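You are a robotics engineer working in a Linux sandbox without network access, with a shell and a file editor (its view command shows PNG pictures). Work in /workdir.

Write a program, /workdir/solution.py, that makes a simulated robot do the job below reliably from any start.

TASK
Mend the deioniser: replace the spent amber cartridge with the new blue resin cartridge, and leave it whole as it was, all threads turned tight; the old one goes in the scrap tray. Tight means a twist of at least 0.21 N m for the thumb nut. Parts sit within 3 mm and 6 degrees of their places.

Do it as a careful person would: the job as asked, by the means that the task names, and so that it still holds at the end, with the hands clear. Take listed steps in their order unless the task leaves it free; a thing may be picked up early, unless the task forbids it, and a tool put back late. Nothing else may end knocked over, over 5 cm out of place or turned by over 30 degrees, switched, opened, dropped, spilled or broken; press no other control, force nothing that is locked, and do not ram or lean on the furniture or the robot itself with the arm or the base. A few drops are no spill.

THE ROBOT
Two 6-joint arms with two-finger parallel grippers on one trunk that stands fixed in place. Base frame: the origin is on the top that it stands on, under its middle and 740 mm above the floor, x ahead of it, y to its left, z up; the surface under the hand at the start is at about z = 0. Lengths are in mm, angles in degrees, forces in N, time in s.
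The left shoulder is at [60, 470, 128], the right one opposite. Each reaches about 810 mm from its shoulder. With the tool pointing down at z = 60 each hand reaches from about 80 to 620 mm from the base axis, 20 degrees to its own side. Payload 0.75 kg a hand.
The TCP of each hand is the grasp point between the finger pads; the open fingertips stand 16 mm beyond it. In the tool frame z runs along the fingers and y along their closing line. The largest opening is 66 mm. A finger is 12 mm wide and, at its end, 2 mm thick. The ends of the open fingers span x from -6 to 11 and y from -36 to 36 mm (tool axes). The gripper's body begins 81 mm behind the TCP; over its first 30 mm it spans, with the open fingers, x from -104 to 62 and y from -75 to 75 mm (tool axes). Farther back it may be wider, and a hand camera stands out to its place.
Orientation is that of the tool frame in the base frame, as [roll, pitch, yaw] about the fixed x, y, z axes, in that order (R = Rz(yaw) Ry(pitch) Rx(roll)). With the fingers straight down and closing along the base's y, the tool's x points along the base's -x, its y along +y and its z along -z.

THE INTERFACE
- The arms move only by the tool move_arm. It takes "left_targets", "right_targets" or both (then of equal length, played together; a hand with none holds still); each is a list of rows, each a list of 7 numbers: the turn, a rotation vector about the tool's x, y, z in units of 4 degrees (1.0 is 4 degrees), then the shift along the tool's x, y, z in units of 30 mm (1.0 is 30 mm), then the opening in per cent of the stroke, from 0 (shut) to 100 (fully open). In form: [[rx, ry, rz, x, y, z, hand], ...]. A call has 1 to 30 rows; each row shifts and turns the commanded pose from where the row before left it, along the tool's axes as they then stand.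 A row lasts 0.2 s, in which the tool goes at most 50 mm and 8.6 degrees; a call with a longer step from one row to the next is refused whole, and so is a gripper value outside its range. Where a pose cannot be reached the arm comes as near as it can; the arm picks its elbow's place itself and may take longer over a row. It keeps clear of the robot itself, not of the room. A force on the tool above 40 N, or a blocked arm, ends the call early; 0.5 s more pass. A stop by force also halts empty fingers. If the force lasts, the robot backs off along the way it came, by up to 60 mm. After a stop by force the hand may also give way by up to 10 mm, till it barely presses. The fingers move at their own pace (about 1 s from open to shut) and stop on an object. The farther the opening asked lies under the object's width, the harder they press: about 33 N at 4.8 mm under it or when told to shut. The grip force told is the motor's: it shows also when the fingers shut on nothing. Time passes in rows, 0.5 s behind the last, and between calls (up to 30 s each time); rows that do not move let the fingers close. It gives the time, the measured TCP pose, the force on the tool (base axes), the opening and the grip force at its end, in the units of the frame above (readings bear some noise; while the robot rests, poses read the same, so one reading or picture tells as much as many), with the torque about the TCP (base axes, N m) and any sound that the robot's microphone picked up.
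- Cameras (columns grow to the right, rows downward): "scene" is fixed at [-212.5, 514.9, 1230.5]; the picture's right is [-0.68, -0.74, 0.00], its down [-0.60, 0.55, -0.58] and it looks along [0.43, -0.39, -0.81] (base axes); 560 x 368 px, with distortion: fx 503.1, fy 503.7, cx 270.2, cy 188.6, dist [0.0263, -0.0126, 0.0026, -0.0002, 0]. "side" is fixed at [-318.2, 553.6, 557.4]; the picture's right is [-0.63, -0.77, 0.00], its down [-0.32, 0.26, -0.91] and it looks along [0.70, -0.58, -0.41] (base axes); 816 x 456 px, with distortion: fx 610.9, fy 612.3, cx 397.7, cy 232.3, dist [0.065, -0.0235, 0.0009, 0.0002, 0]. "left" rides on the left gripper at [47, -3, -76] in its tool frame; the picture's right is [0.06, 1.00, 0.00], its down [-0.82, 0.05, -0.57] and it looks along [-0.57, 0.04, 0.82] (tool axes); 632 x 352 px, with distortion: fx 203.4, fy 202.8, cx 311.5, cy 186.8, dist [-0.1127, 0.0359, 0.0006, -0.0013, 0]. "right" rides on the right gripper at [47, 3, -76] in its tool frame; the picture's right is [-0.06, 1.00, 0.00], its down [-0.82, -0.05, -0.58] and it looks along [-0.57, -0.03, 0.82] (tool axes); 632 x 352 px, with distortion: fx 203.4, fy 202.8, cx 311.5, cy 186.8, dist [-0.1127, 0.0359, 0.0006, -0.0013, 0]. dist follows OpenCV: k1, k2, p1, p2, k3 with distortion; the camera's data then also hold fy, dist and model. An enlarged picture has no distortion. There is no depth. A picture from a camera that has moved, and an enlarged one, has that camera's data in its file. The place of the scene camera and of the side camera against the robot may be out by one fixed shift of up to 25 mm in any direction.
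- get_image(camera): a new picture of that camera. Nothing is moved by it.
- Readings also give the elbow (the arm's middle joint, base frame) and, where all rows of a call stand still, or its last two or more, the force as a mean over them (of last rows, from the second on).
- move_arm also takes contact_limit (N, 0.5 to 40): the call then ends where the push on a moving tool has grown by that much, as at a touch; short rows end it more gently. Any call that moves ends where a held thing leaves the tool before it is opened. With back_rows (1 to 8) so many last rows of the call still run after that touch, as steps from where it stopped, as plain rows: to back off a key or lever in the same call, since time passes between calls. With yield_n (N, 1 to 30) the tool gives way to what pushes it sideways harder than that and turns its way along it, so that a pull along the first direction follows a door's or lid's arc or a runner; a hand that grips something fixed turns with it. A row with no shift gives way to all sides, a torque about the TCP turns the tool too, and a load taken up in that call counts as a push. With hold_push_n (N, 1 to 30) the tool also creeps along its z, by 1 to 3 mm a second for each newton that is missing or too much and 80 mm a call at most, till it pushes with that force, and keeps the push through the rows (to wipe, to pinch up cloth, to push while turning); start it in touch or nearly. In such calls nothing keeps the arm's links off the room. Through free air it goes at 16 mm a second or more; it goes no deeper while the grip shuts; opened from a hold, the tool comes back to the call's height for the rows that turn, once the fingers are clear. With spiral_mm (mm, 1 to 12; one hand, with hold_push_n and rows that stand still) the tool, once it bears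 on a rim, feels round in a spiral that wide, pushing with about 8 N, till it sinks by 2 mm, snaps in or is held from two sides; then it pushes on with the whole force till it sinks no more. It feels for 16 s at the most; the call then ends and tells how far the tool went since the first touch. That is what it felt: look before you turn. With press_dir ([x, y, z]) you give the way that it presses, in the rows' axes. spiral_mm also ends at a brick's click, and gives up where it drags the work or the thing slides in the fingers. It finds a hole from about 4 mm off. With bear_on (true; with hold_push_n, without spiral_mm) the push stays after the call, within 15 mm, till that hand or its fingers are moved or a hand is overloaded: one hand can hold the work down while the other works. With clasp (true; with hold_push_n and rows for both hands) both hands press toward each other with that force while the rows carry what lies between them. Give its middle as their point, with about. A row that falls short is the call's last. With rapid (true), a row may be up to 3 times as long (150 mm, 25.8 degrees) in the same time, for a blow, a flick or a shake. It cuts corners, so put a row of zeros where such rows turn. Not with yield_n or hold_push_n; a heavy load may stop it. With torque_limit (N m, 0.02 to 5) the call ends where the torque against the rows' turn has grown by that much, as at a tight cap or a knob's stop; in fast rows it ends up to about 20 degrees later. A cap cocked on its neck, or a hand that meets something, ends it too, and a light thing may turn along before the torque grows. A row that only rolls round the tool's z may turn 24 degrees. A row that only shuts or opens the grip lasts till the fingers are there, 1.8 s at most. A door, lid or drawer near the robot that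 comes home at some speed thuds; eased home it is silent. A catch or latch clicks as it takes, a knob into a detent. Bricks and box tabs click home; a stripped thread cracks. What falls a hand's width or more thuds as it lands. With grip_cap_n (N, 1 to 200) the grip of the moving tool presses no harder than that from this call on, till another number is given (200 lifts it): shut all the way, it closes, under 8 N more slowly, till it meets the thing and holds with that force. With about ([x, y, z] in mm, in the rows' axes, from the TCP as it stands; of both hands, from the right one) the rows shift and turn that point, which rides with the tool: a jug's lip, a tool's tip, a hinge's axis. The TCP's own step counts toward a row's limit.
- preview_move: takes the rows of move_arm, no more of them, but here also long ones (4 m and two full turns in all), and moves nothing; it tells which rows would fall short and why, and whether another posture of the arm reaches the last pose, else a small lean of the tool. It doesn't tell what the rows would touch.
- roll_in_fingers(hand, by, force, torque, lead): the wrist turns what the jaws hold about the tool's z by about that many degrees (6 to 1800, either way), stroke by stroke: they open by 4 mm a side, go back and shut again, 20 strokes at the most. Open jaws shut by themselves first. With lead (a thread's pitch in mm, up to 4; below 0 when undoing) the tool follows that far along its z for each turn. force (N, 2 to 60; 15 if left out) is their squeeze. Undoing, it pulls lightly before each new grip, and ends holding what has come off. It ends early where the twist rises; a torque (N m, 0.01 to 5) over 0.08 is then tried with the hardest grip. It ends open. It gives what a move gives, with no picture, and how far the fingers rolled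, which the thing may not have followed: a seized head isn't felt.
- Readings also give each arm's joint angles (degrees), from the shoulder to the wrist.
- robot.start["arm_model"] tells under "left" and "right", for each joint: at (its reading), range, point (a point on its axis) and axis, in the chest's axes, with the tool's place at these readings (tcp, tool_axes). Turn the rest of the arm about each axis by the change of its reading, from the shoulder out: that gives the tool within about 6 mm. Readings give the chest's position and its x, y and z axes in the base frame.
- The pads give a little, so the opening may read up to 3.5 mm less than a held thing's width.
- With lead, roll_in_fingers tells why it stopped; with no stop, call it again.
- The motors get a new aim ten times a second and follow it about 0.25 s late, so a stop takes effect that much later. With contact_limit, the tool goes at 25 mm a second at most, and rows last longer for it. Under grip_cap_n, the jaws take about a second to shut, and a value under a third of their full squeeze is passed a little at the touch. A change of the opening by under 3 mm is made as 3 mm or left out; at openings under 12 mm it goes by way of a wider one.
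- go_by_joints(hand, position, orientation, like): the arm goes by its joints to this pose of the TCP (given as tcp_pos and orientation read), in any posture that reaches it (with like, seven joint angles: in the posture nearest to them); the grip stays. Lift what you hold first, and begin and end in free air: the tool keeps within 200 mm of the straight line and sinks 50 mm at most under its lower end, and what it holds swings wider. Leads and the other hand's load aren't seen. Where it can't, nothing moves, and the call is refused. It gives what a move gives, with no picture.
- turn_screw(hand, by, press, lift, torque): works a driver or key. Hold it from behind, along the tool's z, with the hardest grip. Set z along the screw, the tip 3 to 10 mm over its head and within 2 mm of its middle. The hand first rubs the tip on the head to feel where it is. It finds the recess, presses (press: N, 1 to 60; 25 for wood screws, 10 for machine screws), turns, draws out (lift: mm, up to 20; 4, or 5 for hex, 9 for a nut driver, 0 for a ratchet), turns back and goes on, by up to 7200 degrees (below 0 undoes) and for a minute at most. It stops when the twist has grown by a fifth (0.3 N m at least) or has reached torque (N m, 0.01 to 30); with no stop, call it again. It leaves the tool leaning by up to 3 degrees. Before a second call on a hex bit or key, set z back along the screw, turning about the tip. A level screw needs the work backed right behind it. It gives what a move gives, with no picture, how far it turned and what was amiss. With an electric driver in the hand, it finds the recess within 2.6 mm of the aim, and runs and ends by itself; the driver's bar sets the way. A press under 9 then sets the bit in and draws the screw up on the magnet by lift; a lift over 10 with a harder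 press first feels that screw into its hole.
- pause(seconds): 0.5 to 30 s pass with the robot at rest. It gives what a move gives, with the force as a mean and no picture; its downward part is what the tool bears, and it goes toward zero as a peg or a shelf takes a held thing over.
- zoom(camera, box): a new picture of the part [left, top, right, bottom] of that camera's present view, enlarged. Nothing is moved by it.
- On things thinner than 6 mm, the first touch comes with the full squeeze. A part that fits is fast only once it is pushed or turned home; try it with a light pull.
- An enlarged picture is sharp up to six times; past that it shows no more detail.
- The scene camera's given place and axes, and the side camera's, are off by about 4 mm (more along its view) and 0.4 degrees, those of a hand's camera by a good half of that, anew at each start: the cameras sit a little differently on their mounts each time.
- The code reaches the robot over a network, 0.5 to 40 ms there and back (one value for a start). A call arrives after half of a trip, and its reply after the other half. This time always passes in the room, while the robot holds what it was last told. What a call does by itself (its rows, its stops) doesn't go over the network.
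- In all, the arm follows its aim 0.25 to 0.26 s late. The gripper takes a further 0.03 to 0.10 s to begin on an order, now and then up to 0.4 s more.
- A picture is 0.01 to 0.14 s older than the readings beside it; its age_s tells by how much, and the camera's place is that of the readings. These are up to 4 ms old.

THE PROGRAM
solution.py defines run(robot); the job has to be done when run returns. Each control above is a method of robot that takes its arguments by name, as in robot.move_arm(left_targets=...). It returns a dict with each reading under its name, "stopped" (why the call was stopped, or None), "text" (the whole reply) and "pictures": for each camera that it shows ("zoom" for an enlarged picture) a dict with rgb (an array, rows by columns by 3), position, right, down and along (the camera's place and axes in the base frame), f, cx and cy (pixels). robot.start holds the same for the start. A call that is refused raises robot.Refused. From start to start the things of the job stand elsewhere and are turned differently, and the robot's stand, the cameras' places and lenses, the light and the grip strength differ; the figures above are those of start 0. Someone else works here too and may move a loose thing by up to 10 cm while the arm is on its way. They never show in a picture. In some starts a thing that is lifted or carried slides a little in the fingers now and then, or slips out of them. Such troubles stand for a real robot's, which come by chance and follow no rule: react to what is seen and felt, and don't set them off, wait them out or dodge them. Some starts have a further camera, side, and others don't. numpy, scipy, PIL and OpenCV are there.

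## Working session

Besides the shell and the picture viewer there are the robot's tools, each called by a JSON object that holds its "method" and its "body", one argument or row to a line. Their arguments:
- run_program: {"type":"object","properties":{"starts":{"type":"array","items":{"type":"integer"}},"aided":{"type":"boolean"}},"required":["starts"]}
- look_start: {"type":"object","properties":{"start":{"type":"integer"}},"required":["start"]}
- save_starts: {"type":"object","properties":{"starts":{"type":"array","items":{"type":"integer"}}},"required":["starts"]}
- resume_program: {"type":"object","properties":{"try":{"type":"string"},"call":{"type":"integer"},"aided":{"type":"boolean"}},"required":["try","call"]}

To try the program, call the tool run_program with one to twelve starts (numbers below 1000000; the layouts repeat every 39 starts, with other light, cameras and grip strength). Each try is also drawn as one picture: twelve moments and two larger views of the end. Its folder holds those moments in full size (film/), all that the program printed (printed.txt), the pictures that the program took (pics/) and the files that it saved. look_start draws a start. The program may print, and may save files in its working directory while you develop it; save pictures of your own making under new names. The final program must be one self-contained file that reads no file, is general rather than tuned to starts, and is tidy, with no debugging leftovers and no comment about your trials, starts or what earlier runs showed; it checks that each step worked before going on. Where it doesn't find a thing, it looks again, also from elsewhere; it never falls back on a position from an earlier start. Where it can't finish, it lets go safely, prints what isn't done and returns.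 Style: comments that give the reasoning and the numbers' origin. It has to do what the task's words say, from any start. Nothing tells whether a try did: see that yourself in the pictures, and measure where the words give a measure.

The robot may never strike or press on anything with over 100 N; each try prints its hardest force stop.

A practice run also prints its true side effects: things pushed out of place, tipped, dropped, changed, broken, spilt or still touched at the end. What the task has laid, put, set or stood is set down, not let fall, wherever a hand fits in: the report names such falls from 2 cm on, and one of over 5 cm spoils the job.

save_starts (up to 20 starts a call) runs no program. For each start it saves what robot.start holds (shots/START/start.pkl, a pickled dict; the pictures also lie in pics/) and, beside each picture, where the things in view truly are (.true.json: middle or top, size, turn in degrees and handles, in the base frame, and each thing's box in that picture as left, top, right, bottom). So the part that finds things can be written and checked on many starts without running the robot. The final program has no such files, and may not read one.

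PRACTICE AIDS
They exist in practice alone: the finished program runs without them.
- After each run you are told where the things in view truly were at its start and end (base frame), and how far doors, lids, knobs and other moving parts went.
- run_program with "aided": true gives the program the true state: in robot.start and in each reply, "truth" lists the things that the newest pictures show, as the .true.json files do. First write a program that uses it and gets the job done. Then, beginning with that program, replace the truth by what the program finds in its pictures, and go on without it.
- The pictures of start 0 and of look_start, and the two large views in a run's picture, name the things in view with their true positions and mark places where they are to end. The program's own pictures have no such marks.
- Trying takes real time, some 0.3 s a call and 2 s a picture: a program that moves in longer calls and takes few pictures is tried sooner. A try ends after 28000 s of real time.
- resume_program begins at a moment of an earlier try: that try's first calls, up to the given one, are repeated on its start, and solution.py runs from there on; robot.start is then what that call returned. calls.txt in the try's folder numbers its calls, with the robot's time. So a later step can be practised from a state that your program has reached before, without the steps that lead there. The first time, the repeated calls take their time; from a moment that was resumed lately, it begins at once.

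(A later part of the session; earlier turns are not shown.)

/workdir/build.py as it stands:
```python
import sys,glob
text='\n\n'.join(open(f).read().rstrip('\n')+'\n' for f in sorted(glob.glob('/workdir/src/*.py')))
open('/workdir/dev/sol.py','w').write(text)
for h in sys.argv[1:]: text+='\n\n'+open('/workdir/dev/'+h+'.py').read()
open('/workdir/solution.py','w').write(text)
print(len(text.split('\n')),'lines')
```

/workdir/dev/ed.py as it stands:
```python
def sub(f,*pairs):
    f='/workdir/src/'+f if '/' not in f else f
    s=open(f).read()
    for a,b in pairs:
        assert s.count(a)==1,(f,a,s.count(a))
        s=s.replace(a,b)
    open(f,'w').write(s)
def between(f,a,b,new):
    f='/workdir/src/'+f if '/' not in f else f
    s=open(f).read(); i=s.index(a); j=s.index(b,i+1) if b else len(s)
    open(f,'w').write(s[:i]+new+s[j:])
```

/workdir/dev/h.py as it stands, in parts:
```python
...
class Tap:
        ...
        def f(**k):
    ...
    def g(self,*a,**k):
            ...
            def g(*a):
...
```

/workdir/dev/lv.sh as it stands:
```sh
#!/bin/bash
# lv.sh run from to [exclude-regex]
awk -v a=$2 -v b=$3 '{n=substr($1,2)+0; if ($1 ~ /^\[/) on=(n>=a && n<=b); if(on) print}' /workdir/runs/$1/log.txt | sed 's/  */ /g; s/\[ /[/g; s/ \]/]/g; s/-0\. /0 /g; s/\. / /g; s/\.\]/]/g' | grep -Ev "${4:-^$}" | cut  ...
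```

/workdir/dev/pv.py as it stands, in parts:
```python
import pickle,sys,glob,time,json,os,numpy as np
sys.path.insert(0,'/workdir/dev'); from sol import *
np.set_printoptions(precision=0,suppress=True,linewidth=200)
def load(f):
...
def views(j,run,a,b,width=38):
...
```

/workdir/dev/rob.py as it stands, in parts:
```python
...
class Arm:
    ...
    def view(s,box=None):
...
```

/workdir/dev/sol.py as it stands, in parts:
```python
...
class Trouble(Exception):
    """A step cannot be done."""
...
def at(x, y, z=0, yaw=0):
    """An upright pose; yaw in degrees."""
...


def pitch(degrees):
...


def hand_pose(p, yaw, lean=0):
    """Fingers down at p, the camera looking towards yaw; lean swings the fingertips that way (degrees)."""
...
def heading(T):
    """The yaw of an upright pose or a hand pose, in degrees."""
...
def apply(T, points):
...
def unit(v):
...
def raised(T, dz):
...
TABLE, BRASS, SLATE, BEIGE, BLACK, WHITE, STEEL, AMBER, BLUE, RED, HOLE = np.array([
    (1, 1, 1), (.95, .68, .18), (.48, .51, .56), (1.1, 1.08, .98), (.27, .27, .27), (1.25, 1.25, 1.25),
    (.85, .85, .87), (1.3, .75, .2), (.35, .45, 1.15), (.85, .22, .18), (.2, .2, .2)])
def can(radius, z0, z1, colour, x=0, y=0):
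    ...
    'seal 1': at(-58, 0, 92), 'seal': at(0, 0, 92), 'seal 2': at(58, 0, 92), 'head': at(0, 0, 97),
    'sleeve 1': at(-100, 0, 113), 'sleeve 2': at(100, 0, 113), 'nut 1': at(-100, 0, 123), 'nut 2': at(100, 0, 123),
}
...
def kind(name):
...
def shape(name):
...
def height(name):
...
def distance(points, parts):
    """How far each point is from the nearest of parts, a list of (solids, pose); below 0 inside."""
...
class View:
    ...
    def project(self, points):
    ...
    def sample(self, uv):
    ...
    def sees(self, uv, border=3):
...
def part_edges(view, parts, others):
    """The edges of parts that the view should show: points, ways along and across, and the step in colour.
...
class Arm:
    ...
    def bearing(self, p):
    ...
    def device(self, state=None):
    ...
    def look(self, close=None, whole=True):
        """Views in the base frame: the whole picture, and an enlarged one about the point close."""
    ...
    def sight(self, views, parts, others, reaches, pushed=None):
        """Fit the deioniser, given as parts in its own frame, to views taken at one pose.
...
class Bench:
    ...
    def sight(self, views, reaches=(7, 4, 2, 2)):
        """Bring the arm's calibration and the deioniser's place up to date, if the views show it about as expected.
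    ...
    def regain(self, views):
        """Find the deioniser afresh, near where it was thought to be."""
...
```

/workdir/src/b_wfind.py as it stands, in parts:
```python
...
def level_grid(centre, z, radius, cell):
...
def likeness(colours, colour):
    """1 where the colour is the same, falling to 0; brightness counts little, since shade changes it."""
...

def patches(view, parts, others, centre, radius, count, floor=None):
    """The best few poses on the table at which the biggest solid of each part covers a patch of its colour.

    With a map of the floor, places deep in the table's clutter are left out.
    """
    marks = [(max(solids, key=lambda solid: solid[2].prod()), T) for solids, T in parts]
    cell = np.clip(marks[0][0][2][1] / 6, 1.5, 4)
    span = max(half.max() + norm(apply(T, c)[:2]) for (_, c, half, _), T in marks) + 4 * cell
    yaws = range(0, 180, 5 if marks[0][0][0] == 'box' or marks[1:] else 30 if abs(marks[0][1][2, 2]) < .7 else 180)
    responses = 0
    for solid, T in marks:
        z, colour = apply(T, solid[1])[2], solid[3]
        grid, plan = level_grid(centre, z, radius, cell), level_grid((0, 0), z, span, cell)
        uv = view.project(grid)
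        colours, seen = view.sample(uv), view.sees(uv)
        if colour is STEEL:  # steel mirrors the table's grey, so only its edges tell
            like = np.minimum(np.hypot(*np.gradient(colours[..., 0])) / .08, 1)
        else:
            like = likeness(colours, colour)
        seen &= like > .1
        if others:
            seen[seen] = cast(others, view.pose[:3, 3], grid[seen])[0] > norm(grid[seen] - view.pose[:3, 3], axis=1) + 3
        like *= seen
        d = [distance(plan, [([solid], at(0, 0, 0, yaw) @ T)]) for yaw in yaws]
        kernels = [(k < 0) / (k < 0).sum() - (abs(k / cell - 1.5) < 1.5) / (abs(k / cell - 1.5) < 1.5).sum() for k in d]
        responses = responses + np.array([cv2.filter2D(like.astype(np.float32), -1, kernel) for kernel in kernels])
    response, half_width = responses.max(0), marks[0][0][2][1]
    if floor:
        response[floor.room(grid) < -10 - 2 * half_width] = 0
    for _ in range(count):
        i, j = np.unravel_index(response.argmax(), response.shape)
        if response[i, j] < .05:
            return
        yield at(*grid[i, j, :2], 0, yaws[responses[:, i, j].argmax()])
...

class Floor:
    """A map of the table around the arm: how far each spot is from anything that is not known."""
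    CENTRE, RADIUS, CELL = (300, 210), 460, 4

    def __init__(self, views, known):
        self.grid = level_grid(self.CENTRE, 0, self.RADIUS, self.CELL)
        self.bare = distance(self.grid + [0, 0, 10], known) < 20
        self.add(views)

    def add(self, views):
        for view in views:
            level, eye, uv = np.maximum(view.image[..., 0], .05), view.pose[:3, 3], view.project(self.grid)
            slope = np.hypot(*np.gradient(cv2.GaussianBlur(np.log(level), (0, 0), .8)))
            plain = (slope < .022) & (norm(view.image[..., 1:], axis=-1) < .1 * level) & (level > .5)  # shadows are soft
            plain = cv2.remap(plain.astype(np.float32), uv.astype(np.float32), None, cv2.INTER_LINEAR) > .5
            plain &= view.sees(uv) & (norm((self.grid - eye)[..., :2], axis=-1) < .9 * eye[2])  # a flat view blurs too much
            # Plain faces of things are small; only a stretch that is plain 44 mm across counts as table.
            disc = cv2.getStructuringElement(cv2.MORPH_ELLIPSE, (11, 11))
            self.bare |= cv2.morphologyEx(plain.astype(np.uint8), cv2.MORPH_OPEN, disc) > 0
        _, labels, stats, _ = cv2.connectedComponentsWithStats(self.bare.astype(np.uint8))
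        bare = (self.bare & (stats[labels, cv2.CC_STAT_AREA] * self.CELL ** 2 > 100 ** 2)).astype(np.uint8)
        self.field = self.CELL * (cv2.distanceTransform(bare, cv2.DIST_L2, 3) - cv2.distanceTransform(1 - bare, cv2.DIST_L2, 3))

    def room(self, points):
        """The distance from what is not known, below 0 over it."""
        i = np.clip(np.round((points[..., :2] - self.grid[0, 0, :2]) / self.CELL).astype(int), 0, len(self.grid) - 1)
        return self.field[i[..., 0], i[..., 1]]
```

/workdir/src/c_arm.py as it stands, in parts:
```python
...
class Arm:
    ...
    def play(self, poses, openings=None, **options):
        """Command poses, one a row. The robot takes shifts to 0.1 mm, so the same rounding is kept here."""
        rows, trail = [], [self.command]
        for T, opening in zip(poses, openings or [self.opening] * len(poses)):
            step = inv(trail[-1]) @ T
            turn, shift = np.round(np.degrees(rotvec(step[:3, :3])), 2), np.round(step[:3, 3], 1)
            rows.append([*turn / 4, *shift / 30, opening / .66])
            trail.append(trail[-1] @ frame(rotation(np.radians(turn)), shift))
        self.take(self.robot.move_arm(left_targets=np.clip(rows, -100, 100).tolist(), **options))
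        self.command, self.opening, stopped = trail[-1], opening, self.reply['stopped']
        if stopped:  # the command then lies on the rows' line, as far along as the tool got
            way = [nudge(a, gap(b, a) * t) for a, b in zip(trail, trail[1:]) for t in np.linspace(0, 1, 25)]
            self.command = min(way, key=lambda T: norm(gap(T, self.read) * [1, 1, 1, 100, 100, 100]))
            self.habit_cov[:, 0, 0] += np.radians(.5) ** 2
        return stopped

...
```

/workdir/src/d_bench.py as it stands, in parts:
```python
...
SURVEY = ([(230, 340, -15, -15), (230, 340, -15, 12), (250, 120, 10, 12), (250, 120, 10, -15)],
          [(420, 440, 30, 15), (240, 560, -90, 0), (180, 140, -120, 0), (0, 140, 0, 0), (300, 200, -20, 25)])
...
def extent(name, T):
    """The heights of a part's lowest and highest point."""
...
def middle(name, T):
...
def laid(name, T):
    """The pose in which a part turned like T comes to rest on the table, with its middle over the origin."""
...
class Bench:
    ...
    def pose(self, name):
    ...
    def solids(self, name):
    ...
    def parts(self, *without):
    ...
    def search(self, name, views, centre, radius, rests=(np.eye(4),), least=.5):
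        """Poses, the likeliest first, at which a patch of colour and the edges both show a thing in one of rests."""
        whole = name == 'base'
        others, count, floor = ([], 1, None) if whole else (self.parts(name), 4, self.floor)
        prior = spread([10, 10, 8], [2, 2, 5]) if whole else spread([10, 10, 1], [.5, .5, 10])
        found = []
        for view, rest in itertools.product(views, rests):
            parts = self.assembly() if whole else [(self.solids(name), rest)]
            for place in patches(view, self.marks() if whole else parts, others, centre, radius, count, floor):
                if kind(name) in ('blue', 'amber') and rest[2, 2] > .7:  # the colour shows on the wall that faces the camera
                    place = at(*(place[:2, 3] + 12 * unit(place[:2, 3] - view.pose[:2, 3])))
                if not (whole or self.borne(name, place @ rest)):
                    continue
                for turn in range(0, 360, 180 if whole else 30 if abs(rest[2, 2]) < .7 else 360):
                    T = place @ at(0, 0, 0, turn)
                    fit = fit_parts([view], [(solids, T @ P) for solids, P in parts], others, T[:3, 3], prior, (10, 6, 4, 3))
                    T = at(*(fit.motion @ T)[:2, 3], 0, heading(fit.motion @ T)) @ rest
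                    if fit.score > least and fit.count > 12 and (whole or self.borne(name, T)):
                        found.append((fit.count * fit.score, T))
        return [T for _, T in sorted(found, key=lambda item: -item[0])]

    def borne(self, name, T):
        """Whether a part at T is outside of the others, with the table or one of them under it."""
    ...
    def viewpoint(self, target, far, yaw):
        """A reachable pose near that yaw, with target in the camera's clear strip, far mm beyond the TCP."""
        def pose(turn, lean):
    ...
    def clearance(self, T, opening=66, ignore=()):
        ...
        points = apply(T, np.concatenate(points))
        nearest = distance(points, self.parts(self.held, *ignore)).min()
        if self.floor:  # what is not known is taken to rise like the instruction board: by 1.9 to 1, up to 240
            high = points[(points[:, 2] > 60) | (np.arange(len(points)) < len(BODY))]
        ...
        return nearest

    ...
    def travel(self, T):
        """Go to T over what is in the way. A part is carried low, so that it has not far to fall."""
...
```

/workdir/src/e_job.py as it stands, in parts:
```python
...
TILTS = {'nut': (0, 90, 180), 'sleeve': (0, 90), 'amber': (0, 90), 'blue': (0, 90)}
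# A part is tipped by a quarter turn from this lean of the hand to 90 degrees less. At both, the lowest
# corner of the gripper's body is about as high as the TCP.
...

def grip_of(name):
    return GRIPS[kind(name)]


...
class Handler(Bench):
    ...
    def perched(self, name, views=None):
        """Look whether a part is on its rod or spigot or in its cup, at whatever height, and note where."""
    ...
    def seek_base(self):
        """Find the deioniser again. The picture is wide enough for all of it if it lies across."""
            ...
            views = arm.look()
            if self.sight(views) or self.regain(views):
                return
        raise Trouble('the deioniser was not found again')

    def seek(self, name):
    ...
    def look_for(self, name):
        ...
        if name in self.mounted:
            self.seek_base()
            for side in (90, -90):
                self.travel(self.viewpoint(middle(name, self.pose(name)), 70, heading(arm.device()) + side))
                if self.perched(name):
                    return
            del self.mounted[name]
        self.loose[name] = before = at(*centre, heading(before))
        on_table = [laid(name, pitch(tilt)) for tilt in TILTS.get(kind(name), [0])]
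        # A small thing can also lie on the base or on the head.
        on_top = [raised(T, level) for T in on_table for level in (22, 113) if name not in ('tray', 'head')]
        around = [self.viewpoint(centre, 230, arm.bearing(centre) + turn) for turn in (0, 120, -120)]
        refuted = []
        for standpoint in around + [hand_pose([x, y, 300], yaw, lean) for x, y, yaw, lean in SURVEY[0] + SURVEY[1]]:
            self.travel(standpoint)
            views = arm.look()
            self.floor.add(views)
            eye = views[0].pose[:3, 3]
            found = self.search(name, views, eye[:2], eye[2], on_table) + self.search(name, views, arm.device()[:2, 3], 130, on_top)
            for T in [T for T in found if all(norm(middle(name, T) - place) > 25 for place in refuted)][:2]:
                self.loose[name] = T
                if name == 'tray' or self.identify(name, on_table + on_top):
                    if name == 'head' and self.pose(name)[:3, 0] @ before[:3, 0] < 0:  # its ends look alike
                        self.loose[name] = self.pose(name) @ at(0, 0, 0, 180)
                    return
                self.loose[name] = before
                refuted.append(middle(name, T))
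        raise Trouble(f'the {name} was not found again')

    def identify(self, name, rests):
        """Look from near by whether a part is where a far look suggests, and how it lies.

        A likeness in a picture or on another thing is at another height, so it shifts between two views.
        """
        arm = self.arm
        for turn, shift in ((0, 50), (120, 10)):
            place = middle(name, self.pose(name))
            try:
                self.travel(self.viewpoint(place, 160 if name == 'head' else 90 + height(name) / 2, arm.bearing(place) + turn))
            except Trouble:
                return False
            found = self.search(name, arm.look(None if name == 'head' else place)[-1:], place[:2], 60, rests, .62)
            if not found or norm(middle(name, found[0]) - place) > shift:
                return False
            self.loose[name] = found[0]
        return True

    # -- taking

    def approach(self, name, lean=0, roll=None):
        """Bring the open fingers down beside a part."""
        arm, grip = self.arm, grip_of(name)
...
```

```bash
cd /workdir; cat > dev/e1.py <<'EOF'
import sys; sys.path.insert(0,'/workdir/dev')
from ed import *
sub('c_arm.py',
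('''        self.command, self.opening, stopped = trail[-1], opening, self.reply['stopped']
''','''        self.command, self.opening = trail[-1], opening
        stopped = self.reply['stopped'] or 'out of reach' in self.reply['text'] and 'a place is out of reach'
'''))
sub('b_wfind.py',
('''def patches(view, parts, others, centre, radius, count, floor=None):
    """The best few poses on the table at which the biggest solid of each part covers a patch of its colour.
''','''def patches(view, parts, others, centre, radius, count, floor=None):
    """The best few level poses at which the biggest solid of each part covers a patch of its colour.
'''),
('''    span = max(half.max() + norm(apply(T, c)[:2]) for (_, c, half, _), T in marks) + 4 * cell
''','''    span = max(half.max() + norm(apply(T, c)[:2]) for (_, c, half, _), T in marks) + 8 * cell
'''),
('''        if colour is STEEL:  # steel mirrors the table's grey, so only its edges tell
            like = np.minimum(np.hypot(*np.gradient(colours[..., 0])) / .08, 1)
        else:
            like = likeness(colours, colour)
''','''        if colour is STEEL:  # it mirrors the table's grey; only its edges and its shadow, 6 mm wide, tell
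            like, margin, strict = np.minimum(np.hypot(*np.gradient(colours[..., 0])) / .05, 1), 6, 2
        else:
            like, margin, strict = likeness(colours, colour), 0, 1
'''),
('''        d = [distance(plan, [([solid], at(0, 0, 0, yaw) @ T)]) for yaw in yaws]
        kernels = [(k < 0) / (k < 0).sum() - (abs(k / cell - 1.5) < 1.5) / (abs(k / cell - 1.5) < 1.5).sum() for k in d]
''','''        outside = [(distance(plan, [([solid], at(0, 0, 0, yaw) @ T)]) - margin) / cell for yaw in yaws]
        kernels = [(d < 0) / (d < 0).sum() - strict * (abs(d - 1.5) < 1.5) / (abs(d - 1.5) < 1.5).sum() for d in outside]
'''),
('''class Floor:''','''def scan(view, solids, T, others, reach):
    """T shifted level, by up to reach mm, to where most of the edges meet their step in colour."""
    P, _, across, step, either = part_edges(view, [(solids, T)], others)
    if not len(P):
        return T
    pixel = view.zoom * norm(T[:3, 3] - view.pose[:3, 3]) / view.f[0]
    shifts = level_grid((0, 0), 0, reach, max(.7, pixel / 2)).reshape(-1, 1, 3)
    change = np.subtract(*(view.sample(view.project(P + shifts + side * pixel * across)) for side in (.7, -.7)))
    slope = np.where(either, norm(change, axis=2), (change * unit(step)).sum(2))
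    return at(*shifts[np.clip(slope, 0, .1).sum(1).argmax(), 0]) @ T


class Floor:'''))
sub('d_bench.py',
('''                    T = place @ at(0, 0, 0, turn)
''','''                    T = place @ at(0, 0, 0, turn)
                    if view.zoom > 1:  # a small part's rims lie close together, and a fit would take one for another
                        T = scan(view, self.solids(name), T @ rest, others, 9) @ inv(rest)
'''),
('''        others, count, floor = ([], 1, None) if whole else (self.parts(name), 4, self.floor)
''','''        others, floor = ([], None) if whole else (self.parts(name), self.floor)
'''),
('''centre, radius, count, floor):''','''centre, radius, 1 if whole else 2 if view.zoom > 1 else 4, floor):'''),
)
EOF
python dev/e1.py; python build.py h; cd dev; cat > t10.py <<'EOF'
from pv import *
j=load('/workdir/runs/047_start72/step101.pkl'); j.held=None; name='sleeve 1'; j.loose[name]=at(300,300)
V=views(j,'047_start72',276,330)
rests=[laid(name,pitch(t)) for t in (0,90)]
for n,v in V.items():
    eye=v.pose[:3,3]; t=time.time()
    if v.zoom==1:
        j.floor.add([v])
        if not v.sees(v.project(np.array([296,378,5.]))): continue
        P=list(patches(v,[(shape(name),np.eye(4))],j.parts(name),eye[:2],eye[2],4,j.floor))
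        print(n,int(eye[2]),[p[:2,3].round().tolist() for p in P],'%.1f'%(time.time()-t))
    else:
        c=v.pose[:3,3]-v.pose[:3,2]*v.pose[2,3]/v.pose[2,2]
        print('   zoom',n,c,[(middle(name,T).round().tolist()) for T in j.search(name,[v],c[:2],40,rests,.55)],'%.1f'%(time.time()-t))
EOF
python t10.py
```

```text
1872 lines
276 284 [[316.0, 536.0], [432.0, 389.0], [381.0, 237.0]] 0.3
   zoom 279 [518. 617.   0.] [] 0.0
282 287 [[102.0, 212.0], [548.0, 428.0], [375.0, 230.0], [264.0, 223.0]] 0.3
   zoom 285 [712. 419.   0.] [] 0.0
   zoom 288 [696. 419.   0.] [] 0.0
290 283 [[168.0, 421.0], [292.0, 536.0], [253.0, 232.0], [218.0, 181.0]] 0.4
   zoom 295 [135. 677.   0.] [] 0.0
297 383 [[315.0, 537.0], [47.0, 361.0], [380.0, 263.0], [210.0, 77.0]] 0.6
299 166 [[308.0, 293.0], [308.0, 530.0], [349.0, 376.0]] 0.1
   zoom 300 [407. 336.   0.] [] 0.0
   zoom 304 [ 238. -146.    0.] [] 0.0
306 363 [[234.0, 534.0], [504.0, 539.0], [383.0, 260.0]] 0.5
   zoom 309 [411. 618.   0.] [] 0.0
   zoom 312 [557. 328.   0.] [] 0.0
315 365 [[322.0, 299.0], [315.0, 23.0], [302.0, -186.0], [155.0, 407.0]] 0.4
   zoom 318 [302. -59.   0.] [] 0.2
   zoom 321 [415. 183.   0.] [] 0.0
326 176 [[171.0, 435.0], [94.0, 218.0], [162.0, 412.0]] 0.1
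   zoom 327 [ 40. 290.   0.] [] 1.1
   zoom 330 [ 56. 293.   0.] [] 0.0
```

```bash
cd /workdir/dev; cat > t11.py <<'EOF'
from pv import *
j=load('/workdir/runs/047_start72/step101.pkl'); j.held=None; name='sleeve 1'; j.loose[name]=at(300,300)
V=views(j,'047_start72',276,330); ims=[]
for n in (276,290,297,315):
    v=V[n]; g=level_grid((296,400),5,160,1.63); uv=v.project(g); c=v.sample(uv)[...,0]
    gr=np.hypot(*np.gradient(c))
    ims.append(np.vstack([c*170,gr/.1*255*v.sees(uv)]).clip(0,255).astype(np.uint8))
cv2.imwrite('/workdir/v/g.png',cv2.resize(np.hstack(ims),None,fx=1.7,fy=1.7))
EOF
python t11.py
```

```text
(no output)
```

View /workdir/v/g.png

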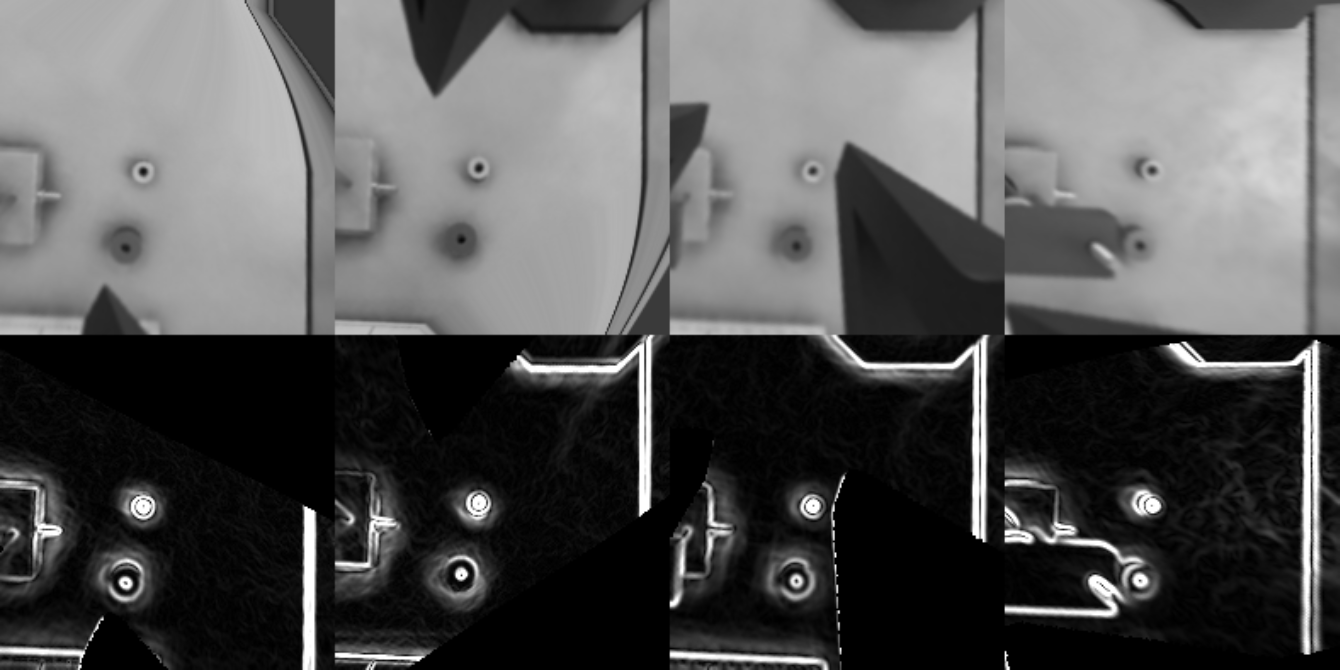

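```bash
cd /workdir; cat > dev/e1.py <<'EOF'
import sys; sys.path.insert(0,'/workdir/dev')
from ed import *
sub('b_wfind.py',
('''        if colour is STEEL:  # it mirrors the table's grey; only its edges and its shadow, 6 mm wide, tell
            like, margin, strict = np.minimum(np.hypot(*np.gradient(colours[..., 0])) / .05, 1), 6, 2
        else:
            like, margin, strict = likeness(colours, colour), 0, 1
''','''        if colour is STEEL:  # it mirrors the table's grey, so it is told by edges that run every way
            like, margin = np.sqrt(np.clip(cv2.cornerMinEigenVal(colours[..., 0], 5) / .012, 0, 1)), 3
        else:
            like, margin = likeness(colours, colour), 0
'''),('strict * ',''),('+ 8 * cell','+ 6 * cell'))
EOF
python dev/e1.py; python build.py h; cd dev; sed -i 's/c=v.pose\[:3,3\]-v.pose\[:3,2\]\*v.pose\[2,3\]\/v.pose\[2,2\]/d=v.pose[:3,:3]@np.r_[(v.size\/2-v.centre)\/v.f,1]; c=eye-d*eye[2]\/d[2]/' t10.py; python t10.py
```

```text
1872 lines
276 284 [[299.0, 375.0], [324.0, 291.0], [445.0, 312.0], [449.0, 281.0]] 0.1
   zoom 279 [403. 538.   0.] [] 0.0
282 287 [[300.0, 375.0], [552.0, 429.0], [512.0, 401.0], [534.0, 421.0]] 0.1
   zoom 285 [557. 425.   0.] [] 1.5
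   zoom 288 [550. 425.   0.] [] 1.9
290 283 [[300.0, 377.0], [316.0, 291.0], [163.0, 505.0], [462.0, 282.0]] 0.1
   zoom 295 [187. 540.   0.] [] 1.4
297 383 [[300.0, 374.0], [567.0, 364.0], [150.0, 536.0], [322.0, 291.0]] 0.3
299 166 [[300.0, 375.0], [313.0, 293.0], [357.0, 380.0], [300.0, 530.0]] 0.1
   zoom 300 [300. 375.   0.] [[300.0, 377.0, 5.0], [297.0, 376.0, 10.0], [299.0, 377.0, 10.0]] 0.7
   zoom 304 [200. -36.   0.] [] 1.3
306 363 [[300.0, 376.0], [323.0, 291.0], [450.0, 353.0], [321.0, 13.0]] 0.2
   zoom 309 [305. 535.   0.] [] 0.7
   zoom 312 [443. 353.   0.] [[459.0, 384.0, 10.0], [459.0, 383.0, 10.0]] 1.3
315 365 [[297.0, 377.0], [313.0, 26.0], [323.0, 299.0], [160.0, 425.0]] 0.2
   zoom 318 [312.  37.   0.] [] 1.0
   zoom 321 [327. 294.   0.] [] 1.4
326 176 [[-107.0, 407.0], [164.0, 420.0], [105.0, 189.0], [104.0, 363.0]] 0.0
   zoom 327 [ 28. 370.   0.] [] 0.7
   zoom 330 [  3. 377.   0.] [[27.0, 362.0, 10.0]] 1.1
```

```bash
cd /workdir; cat > dev/e1.py <<'EOF'
import sys; sys.path.insert(0,'/workdir/dev')
from ed import *
sub('d_bench.py',
('''        nearest = distance(points, self.parts(self.held, *ignore)).min()
''','''        column = [can(65, 0, 180, BLACK, *self.arm.shoulder[:2])], np.eye(4)  # what the arm itself stands on
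        nearest = distance(points, self.parts(self.held, *ignore) + [column]).min()
'''))
between('e_job.py','        on_table = [laid(name, pitch(tilt))','    # -- taking','''        around = [self.viewpoint(centre, 230, arm.bearing(centre) + turn) for turn in (0, 120, -120)]
        refuted = []
        for standpoint in around + [hand_pose([x, y, 300], yaw, lean) for x, y, yaw, lean in SURVEY[0] + SURVEY[1]]:
            self.travel(standpoint)
            for T in self.sightings(name):
                if all(norm(middle(name, T) - place) > 20 for place in refuted):
                    self.loose[name] = T
                    if name == 'tray' or self.identify(name):
                        if name == 'head' and self.pose(name)[:3, 0] @ before[:3, 0] < 0:  # its ends look alike
                            self.loose[name] = self.pose(name) @ at(0, 0, 0, 180)
                        return
                    self.loose[name] = before
                    refuted.append(middle(name, T))
        raise Trouble(f'the {name} was not found again')

    def sightings(self, name):
        """Poses at which a part seems to lie, seen from afar; patches that may be a small one are enlarged."""
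        arm = self.arm
        views = arm.look()
        self.floor.add(views)
        eye, centre = views[0].pose[:3, 3], arm.device()[:2, 3]
        if name in ('tray', 'head'):
            return self.search(name, views, eye[:2], eye[2], rests(name))[:2]
        for level, (around, radius) in zip(LEVELS, [(eye[:2], eye[2]), (centre, 130), (centre, 130)]):
            for place in patches(views[0], [(shape(name), at(0, 0, level))], self.parts(name), around, radius, 2, self.floor):
                point = middle(name, raised(place, level))
                if self.borne(name, raised(place, level)):
                    found = self.search(name, arm.look(point, False), point[:2], 60, rests(name, [level]), .6)
                    if found:
                        return found[:1]
        return []

    def identify(self, name):
        """Look from near by whether a part is where a far look suggests, and how it lies.

        A likeness in print or on another thing is at another height, so it shifts between the two views.
        """
        arm, place = self.arm, middle(name, self.pose(name))
        try:
            self.travel(self.viewpoint(place, 160 if name == 'head' else 90 + height(name) / 2, arm.bearing(place)))
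        except Trouble:
            return False
        views = arm.look(None if name == 'head' else place)[-1:]
        found = self.search(name, views, place[:2], 60, rests(name, [extent(name, self.pose(name))[0]]), .6)
        if found:
            self.loose[name] = found[0]
        return bool(found) and norm(middle(name, found[0]) - place) < 8 + grip_of(name).width / 2

''')
sub('e_job.py',('''# A part is tipped by''','''# The heights at which it can do so: on the table, on the base and on the head.
LEVELS = 0, 22, 113
# A part is tipped by'''),
('''def grip_of(name):''','''def rests(name, levels=(0,)):
    return [raised(laid(name, pitch(tilt)), level) for tilt in TILTS.get(kind(name), [0]) for level in levels]


def grip_of(name):'''))
EOF
python dev/e1.py; python build.py h
```

```text
1888 lines
```

{"method": "resume_program", "body": {
  "try": "044_start72",
  "call": 214,
  "aided": true
}}

```text
start 72: the program ran to its end; ended at 627 s after 192 calls; force stops 0; side effects: none; picture: runs/048_start72/film.png
truly, at the start (base frame, mm): deioniser base middle [316.0, 161.0, 67.0], turned -91.0 degrees; carbon cartridge middle [316.0, 219.0, 64.0], turned -91.0 degrees; blue resin cartridge middle [211.0, 44.0, 42.0], turned -170.0 degrees; fine filter cartridge middle [315.0, 103.0, 64.0], turned -91.0 degrees; deioniser head middle [316.0, 161.0, 105.0], turned -91.0 degrees; pressure sleeve middle [317.0, 261.0, 118.0], turned -91.0 degrees; pressure sleeve middle [315.0, 61.0, 118.0], turned -91.0 degrees; thumb nut middle [317.0, 261.0, 131.0], turned -91.0 degrees; thumb nut middle [315.0, 61.0, 131.0], turned -91.0 degrees; spent amber cartridge middle [316.0, 161.0, 64.0], turned -91.0 degrees; spent tray top [182.0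, -98.0, 4.0], turned -83.0 degrees; sonde body middle [340.0, -480.0, 38.0], turned -90.0 degrees; leaflet middle [531.0, 181.0, 133.0], turned -92.0 degrees; sealing ring middle [215.0, -480.0, 16.0], turned -90.0 degrees; battery middle [248.0, -355.0, 30.0], turned -90.0 degrees; battery middle [202.0, -355.0, 30.0], turned -90.0 degrees
truly, at the end (base frame, mm): deioniser base middle [312.0, 161.0, 67.0], turned -92.0 degrees; carbon cartridge middle [315.0, 219.0, 64.0], turned -92.0 degrees; cartridge seal middle [315.0, 219.0, 95.0], turned -92.0 degrees; blue resin cartridge middle [202.0, 45.0, 42.0], turned -171.0 degrees; cartridge seal middle [313.0, 161.0, 95.0], turned -92.0 degrees; fine filter cartridge middle [310.0, 103.0, 64.0], turned -91.0 degrees; cartridge seal middle [310.0, 103.0, 95.0], turned -91.0 degrees; deioniser head middle [249.0, 151.0, 18.0], turned -92.0 degrees; pressure sleeve middle [304.0, 412.0, 5.0], turned -138.0 degrees; pressure sleeve middle [120.0, 52.0, 5.0], turned -77.0 degrees; thumb nut middle [364.0, 362.0, 8.0], turned 147.0 degrees; thumb nut middle [82.0, 199.0, 8.0], turned 119.0 degrees; spent amber cartridge middle [313.0, 161.0, 64.0], turned -92.0 degrees; spent tray top [182.0, -98.0, 4.0], turned -83.0 degrees; leaflet middle [531.0, 181.0, 133.0], turned -92.0 degrees; sonde body middle [340.0, -480.0, 38.0], turned -90.0 degrees
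Trying to take off the sleeve 1: dropped on purpose.
4@291 Trying to take off the sleeve 2: dropped on purpose.
5@341 Trying to take off the head: dropped on purpose.
Trying to take off the head: the deioniser was not found again.
Trying to take off the head: the deioniser was not found again.
Trying to take off the head: the deioniser was not found again.
Trying to take off the head: the deioniser was not found again.
Trying to take off the head: the deioniser was not found again.
FAILED take off the head
real 251 s cpu 78
```

```bash
cd /workdir; dev/lv.sh 048_start72 230 370 "settle|plunge|TRUTH|  hold| ex " | cut -c1-130 | head -90
```

```text
[230] hold sleeve 1 [2.8 0 19.3] [-0.5 -0.3] True
[232] grip 0 None w 0.6 0.1 dev [-161.9 -7.2 116.6]
[232] DROPPED at [314.1 319.2 97.4]
[232] XX g take_off park set_down g travel follow_ <run_path>.Trouble: dropped on purpose
[235] grip 0 None w 0.6 0.0 dev [-161.8 -7.1 116.6]
[238] travel [261.2 350.6 222] roll 0 r 234 err [0.6 -0.9 1.7 -0.1 0 -0.2]
[240] search sleeve 1 [(array([283.8, 318.9]), 0), (array([330.6, 288.6]), 180)]
[241] travel [277.9 323 100.4] roll 0 r 262 err [0.5 1.7 -0.5 0 0 0.3]
[243] search sleeve 1 [(array([283.8, 318.8]), 0), (array([279 , 321.4]), -28)]
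[243] SOUGHT sleeve 1 [283.8 318.8 0] False
[244] travel [283.8 340.5 52] roll 120 r 258 err [1.3 2.5 -0.8 0.4 -0.1 0.4]
[253] grip 0 15 w 18.9 12.4 dev [-166.1 -35.8 18.5]
[257] hold sleeve 1 [-1.8 0.1 20.5] [29.1 -0.1] True
[259] travel [289.7 403.8 38.6] roll -118 r 239 err [-2.5 2 -1.2 0.5 0.5 -0.1]
[260] hold sleeve 1 [-1.8 0 22.3] [29.2 -0.1] True
[268] travel [294.2 409.2 57.2] roll -135 r 242 err [1.3 1.2 1.5 0.2 -0.5 0.3]
[278] grip 0 15 w 19.2 12.7 dev [-248 -30.2 20]
[282] hold sleeve 1 [4.2 -0.3 20.3] [0.1 -0.1] True
[283] travel [304.4 407.6 40.3] roll -135 r 252 err [1.6 0 0.9 0 -0.4 0]
[284] hold sleeve 1 [4.3 -0.3 20.5] [0 -0.1] True
[291] == STEP 4 take_off sleeve 2
[292] travel [311.9 57 170.2] roll -62 r 483 err [-1.9 -3.1 -4.1 -0.3 0.9 -0.3]
[295] sight [-4.4 0.2 0.1 0 0 -0.8] sc 0.94/297 True 
[300] grip 0 15 w 18.9 12.1 dev [103.9 -0.3 133.8]
[304] hold sleeve 2 [2.8 -0.6 20.8] [-0.4 0.3] True
[306] grip 0 None w 0.0 3.3 dev [112 -108.6 126.8]
[306] DROPPED at [203.8 54 106]
[306] XX g take_off park set_down g travel follow_ <run_path>.Trouble: dropped on purpose
[309] grip 0 None w 0.0 2.8 dev [111.7 -107.4 126.8]
[312] travel [184.8 112.4 222] roll 0 r 378 err [0.1 0.1 1.1 0 0.2 0.1]
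[314] search sleeve 2 [(array([218.7, 163.6]), 0)]
[315] travel [215.4 170 100.4] roll 0 r 338 err [1.8 0.7 0 0.1 -0.1 -0]
[317] search sleeve 2 [(array([218.2, 162.4]), 0), (array([215.6, 167]), -59)]
[317] SOUGHT sleeve 2 [218.2 162.4 0] False
[318] travel [214.7 162.4 57.2] roll -116 r 344 err [-0.2 -1.7 -0.2 -0.1 0.2 -0.5]
[326] grip 0 15 w 19.2 12.9 dev [0 -99.5 19.2]
[330] hold sleeve 2 [2.8 -0.3 19.1] [-0.4 -0.6] True
[331] travel [116.5 47.4 39.1] roll -7 r 426 err [-2.3 -0.9 1.3 -0.1 0.5 -0.2]
[332] hold sleeve 2 [2.8 -0.3 20.5] [-0.2 -0.6] True
[341] == STEP 5 take_off head
[342] travel [314.4 157.9 160.4] roll -41 r 402 err [-0.1 0.7 0.1 0.1 -0.1 0.1]
[345] sight [-0.2 -0.1 0 0 -0.1 -0.1] sc 0.95/294 True 
[351] grip 0 40 w 41.9 32.7 dev [2.9 0.6 117.5]
[357] hold head [2.5 -0.8 19.8] [-0.2 -0.1] True
[359] grip 0 None w 0.0 23.6 dev [-9.3 -19.5 171.6]
[359] DROPPED at [293.2 171.9 151.9]
[359] XX g take_off park set_down g travel follow_ <run_path>.Trouble: dropped on purpose
[362] grip 0 None w 0.0 23.6 dev [-8.8 -19.2 171.7]
[365] travel [280.8 161.3 256.5] roll 51 r 379 err [0.2 -1.1 0.5 -0.2 -0.1 0.5]
[366] sight [0.1 0 0 0 0 -0] sc 0.52/126 False first 0.52/126 moved [0 0 0]
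[366] search base [(array([236.3, 138.5]), 88), (array([236.3, 138.4]), -92)]
[366] sight [-1.7 -5.7 0 0 0 -0.1] sc 0.54/55 False first 0.54/55 moved [0 0 0]
[366] sight [-1.7 -5.7 0 0 0 -0.1] sc 0.54/55 False first 0.54/55 moved [0 0 0]
[367] travel [347.7 158.3 256.5] roll -135 r 424 err [-0.5 0.9 0.4 -0.1 0.3 -0.3]
[368] sight [-0.5 0.1 0 0 0 0.1] sc 0.53/128 False first 0.53/128 moved [0 0 0]
[368] search base []
[369] travel [291.7 184.5 256.5] roll 3 r 367 err [0.4 -1.5 -0.1 -0.1 0 0.2]
[370] sight [-0.2 -0.2 0 0 0 -0.2] sc 0.40/66 False first 0.40/66 moved [0 0 0]
[370] search base []
```

```bash
cd /workdir; P=runs/048_start72/pics; F=$(ls $P/*left.png | tail -3); python grid.py v/g.png 2 632 $F $(ls $P/*scene.png | tail -1); grep TRUTH runs/048_start72/log.txt | tail -1 | tr '|' '\n' | grep -i head -A0; grep TRUTH runs/048_start72/log.txt | tail -1 | cut -c1-600
```

```text
[360] TRUTH deioniser [312. 161.  67.] y-92 t0| carbon ca [315. 219.  64.] y-92 t0| cartridge [315. 219.  95.] y-92 t0| blue resi [202.  45.  42.] y-171 t0| cartridge [313. 161.  95.] y-92 t0| fine filt [310. 103.  64.] y-91 t0| cartridge [310. 103.  95.] y-91 t0| deioniser [249. 151.  18.] y-92 t33| pressure  [304. 412.   5.] y-138 t180| pressure  [120.  52.   5.] y-77 t0| thumb nut [364. 362.   8.] y147 t0| thumb nut [ 82. 199.   8.] y119 t0| spent amb [313. 161.  64.] y-92 t0| spent tra [182. -98.   4.] y-83 tNone| leaflet [531. 181. 133.] y-92 t0| sonde bod [ 340. -480.   38.] y-90 t0|
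```

View /workdir/v/g.png

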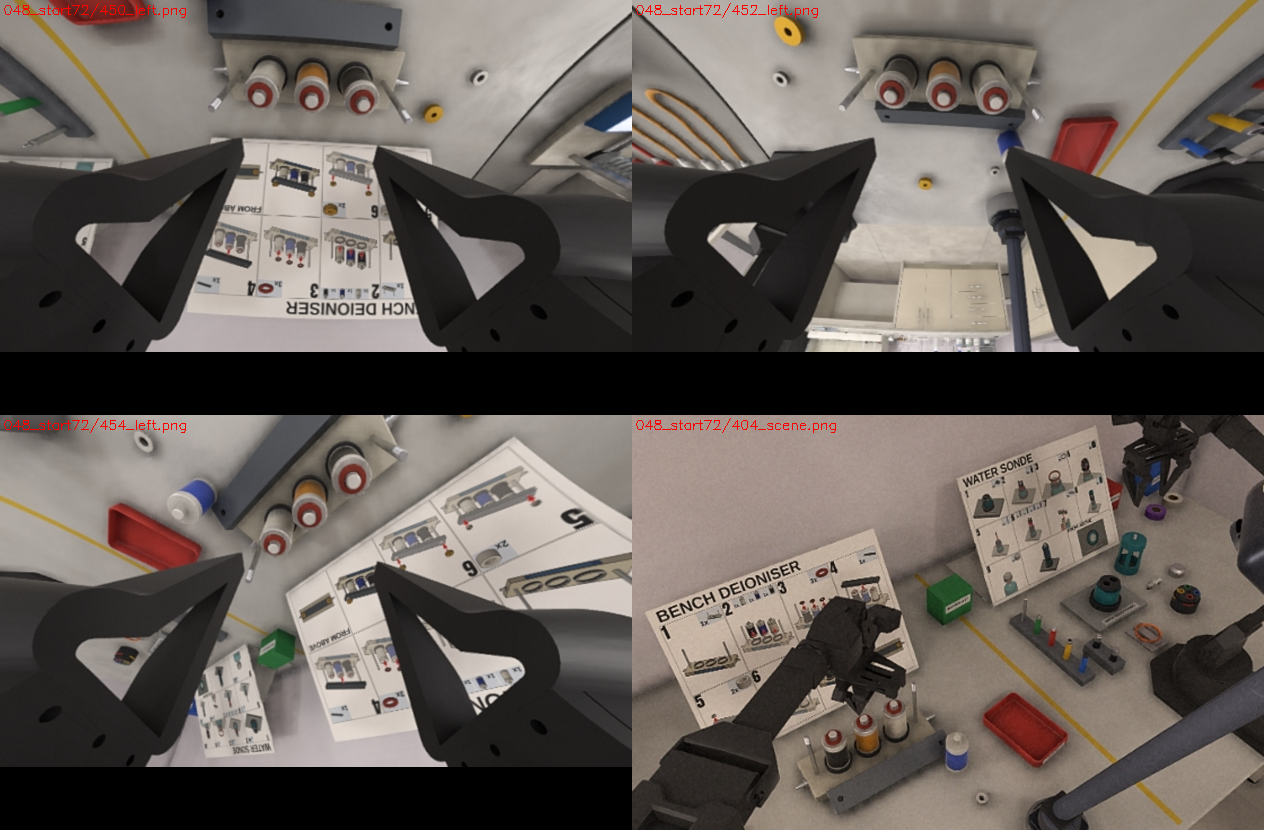

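```bash
cd /workdir; cat > dev/e1.py <<'EOF'
import sys; sys.path.insert(0,'/workdir/dev')
from ed import *
sub('e_job.py',
('''            if self.sight(views) or self.regain(views):
                return
        raise Trouble('the deioniser was not found again')
''','''            if self.sight(views) or self.regain(views):
                return True
        return False
'''),
('''            self.seek_base()
            for side in (90, -90):
                self.travel(self.viewpoint(middle(name, self.pose(name)), 70, heading(arm.device()) + side))
                if self.perched(name):
                    return
            del self.mounted[name]
''','''            seen = self.seek_base()
            for side in (90, -90) * seen:
                self.travel(self.viewpoint(middle(name, self.pose(name)), 70, heading(arm.device()) + side))
                if self.perched(name):
                    return
            was = self.mounted.pop(name)
            if not (seen or self.seek_base()):  # without a big part it looks too different
                self.mounted[name] = was
                raise Trouble('the deioniser was not found again')
'''))
sub('f_job.py',('''                self.seek_base()
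                continue
''','''                if not self.seek_base():
                    raise Trouble('the deioniser was not found again')
                continue
'''))
EOF
python dev/e1.py; python build.py h; echo '{"draw":0,"resume":"044_start72/step05.pkl","last":11,"drop":[["head",5,8],["seal",6,3],["amber",7,6],["blue",8,6]]}' > dev/cfg.json
```

```text
1892 lines
```

{"method": "resume_program", "body": {
  "try": "044_start72",
  "call": 259,
  "aided": true
}}

```text
start 72: the program ran to its end; ended at 790 s after 282 calls; force stops 0; side effects: none; picture: runs/049_start72/film.png
truly, at the start (base frame, mm): deioniser base middle [316.0, 161.0, 67.0], turned -91.0 degrees; carbon cartridge middle [316.0, 219.0, 64.0], turned -91.0 degrees; blue resin cartridge middle [211.0, 44.0, 42.0], turned -170.0 degrees; fine filter cartridge middle [315.0, 103.0, 64.0], turned -91.0 degrees; deioniser head middle [316.0, 161.0, 105.0], turned -91.0 degrees; pressure sleeve middle [317.0, 261.0, 118.0], turned -91.0 degrees; pressure sleeve middle [315.0, 61.0, 118.0], turned -91.0 degrees; thumb nut middle [317.0, 261.0, 131.0], turned -91.0 degrees; thumb nut middle [315.0, 61.0, 131.0], turned -91.0 degrees; spent amber cartridge middle [316.0, 161.0, 64.0], turned -91.0 degrees; spent tray top [182.0, -98.0, 4.0], turned -83.0 degrees; sonde body middle [340.0, -480.0, 38.0], turned -90.0 degrees; leaflet middle [531.0, 181.0, 133.0], turned -92.0 degrees; sealing ring middle [215.0, -480.0, 16.0], turned -90.0 degrees; battery middle [248.0, -355.0, 30.0], turned -90.0 degrees; battery middle [202.0, -355.0, 30.0], turned -90.0 degrees
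truly, at the end (base frame, mm): deioniser base middle [312.0, 161.0, 67.0], turned -92.0 degrees; carbon cartridge middle [315.0, 219.0, 64.0], turned -92.0 degrees; cartridge seal middle [315.0, 219.0, 95.0], turned -92.0 degrees; blue resin cartridge middle [211.0, 44.0, 42.0], turned -170.0 degrees; cartridge seal middle [235.0, -31.0, 14.0], turned 85.0 degrees; fine filter cartridge middle [310.0, 103.0, 64.0], turned -92.0 degrees; cartridge seal middle [309.0, 103.0, 95.0], turned -92.0 degrees; deioniser head middle [214.0, 308.0, 8.0], turned -104.0 degrees; pressure sleeve middle [291.0, 388.0, 5.0], turned -72.0 degrees; pressure sleeve middle [94.0, 115.0, 5.0], turned -122.0 degrees; thumb nut middle [364.0, 362.0, 8.0], turned 147.0 degrees; thumb nut middle [82.0, 199.0, 8.0], turned 119.0 degrees; spent amber cartridge middle [312.0, 161.0, 64.0], turned -92.0 degrees; spent tray top [182.0, -98.0, 4.0], turned -83.0 degrees; sonde body middle [340.0, -480.0, 38.0], turned -90.0 degrees; leaflet middle [531.0, 181.0, 133.0], turned -92.0 degrees
Trying to take off the head: dropped on purpose.
6@340 Trying to move the seal to the blue cartridge: dropped on purpose.
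Trying to move the seal to the blue cartridge: the seal was not found again.
Trying to move the seal to the blue cartridge: the seal was not found again.
Trying to move the seal to the blue cartridge: the seal was not found again.
Trying to move the seal to the blue cartridge: the seal was not found again.
Trying to move the seal to the blue cartridge: the seal was not found again.
FAILED move the seal to the blue cartridge
real 248 s cpu 30
```

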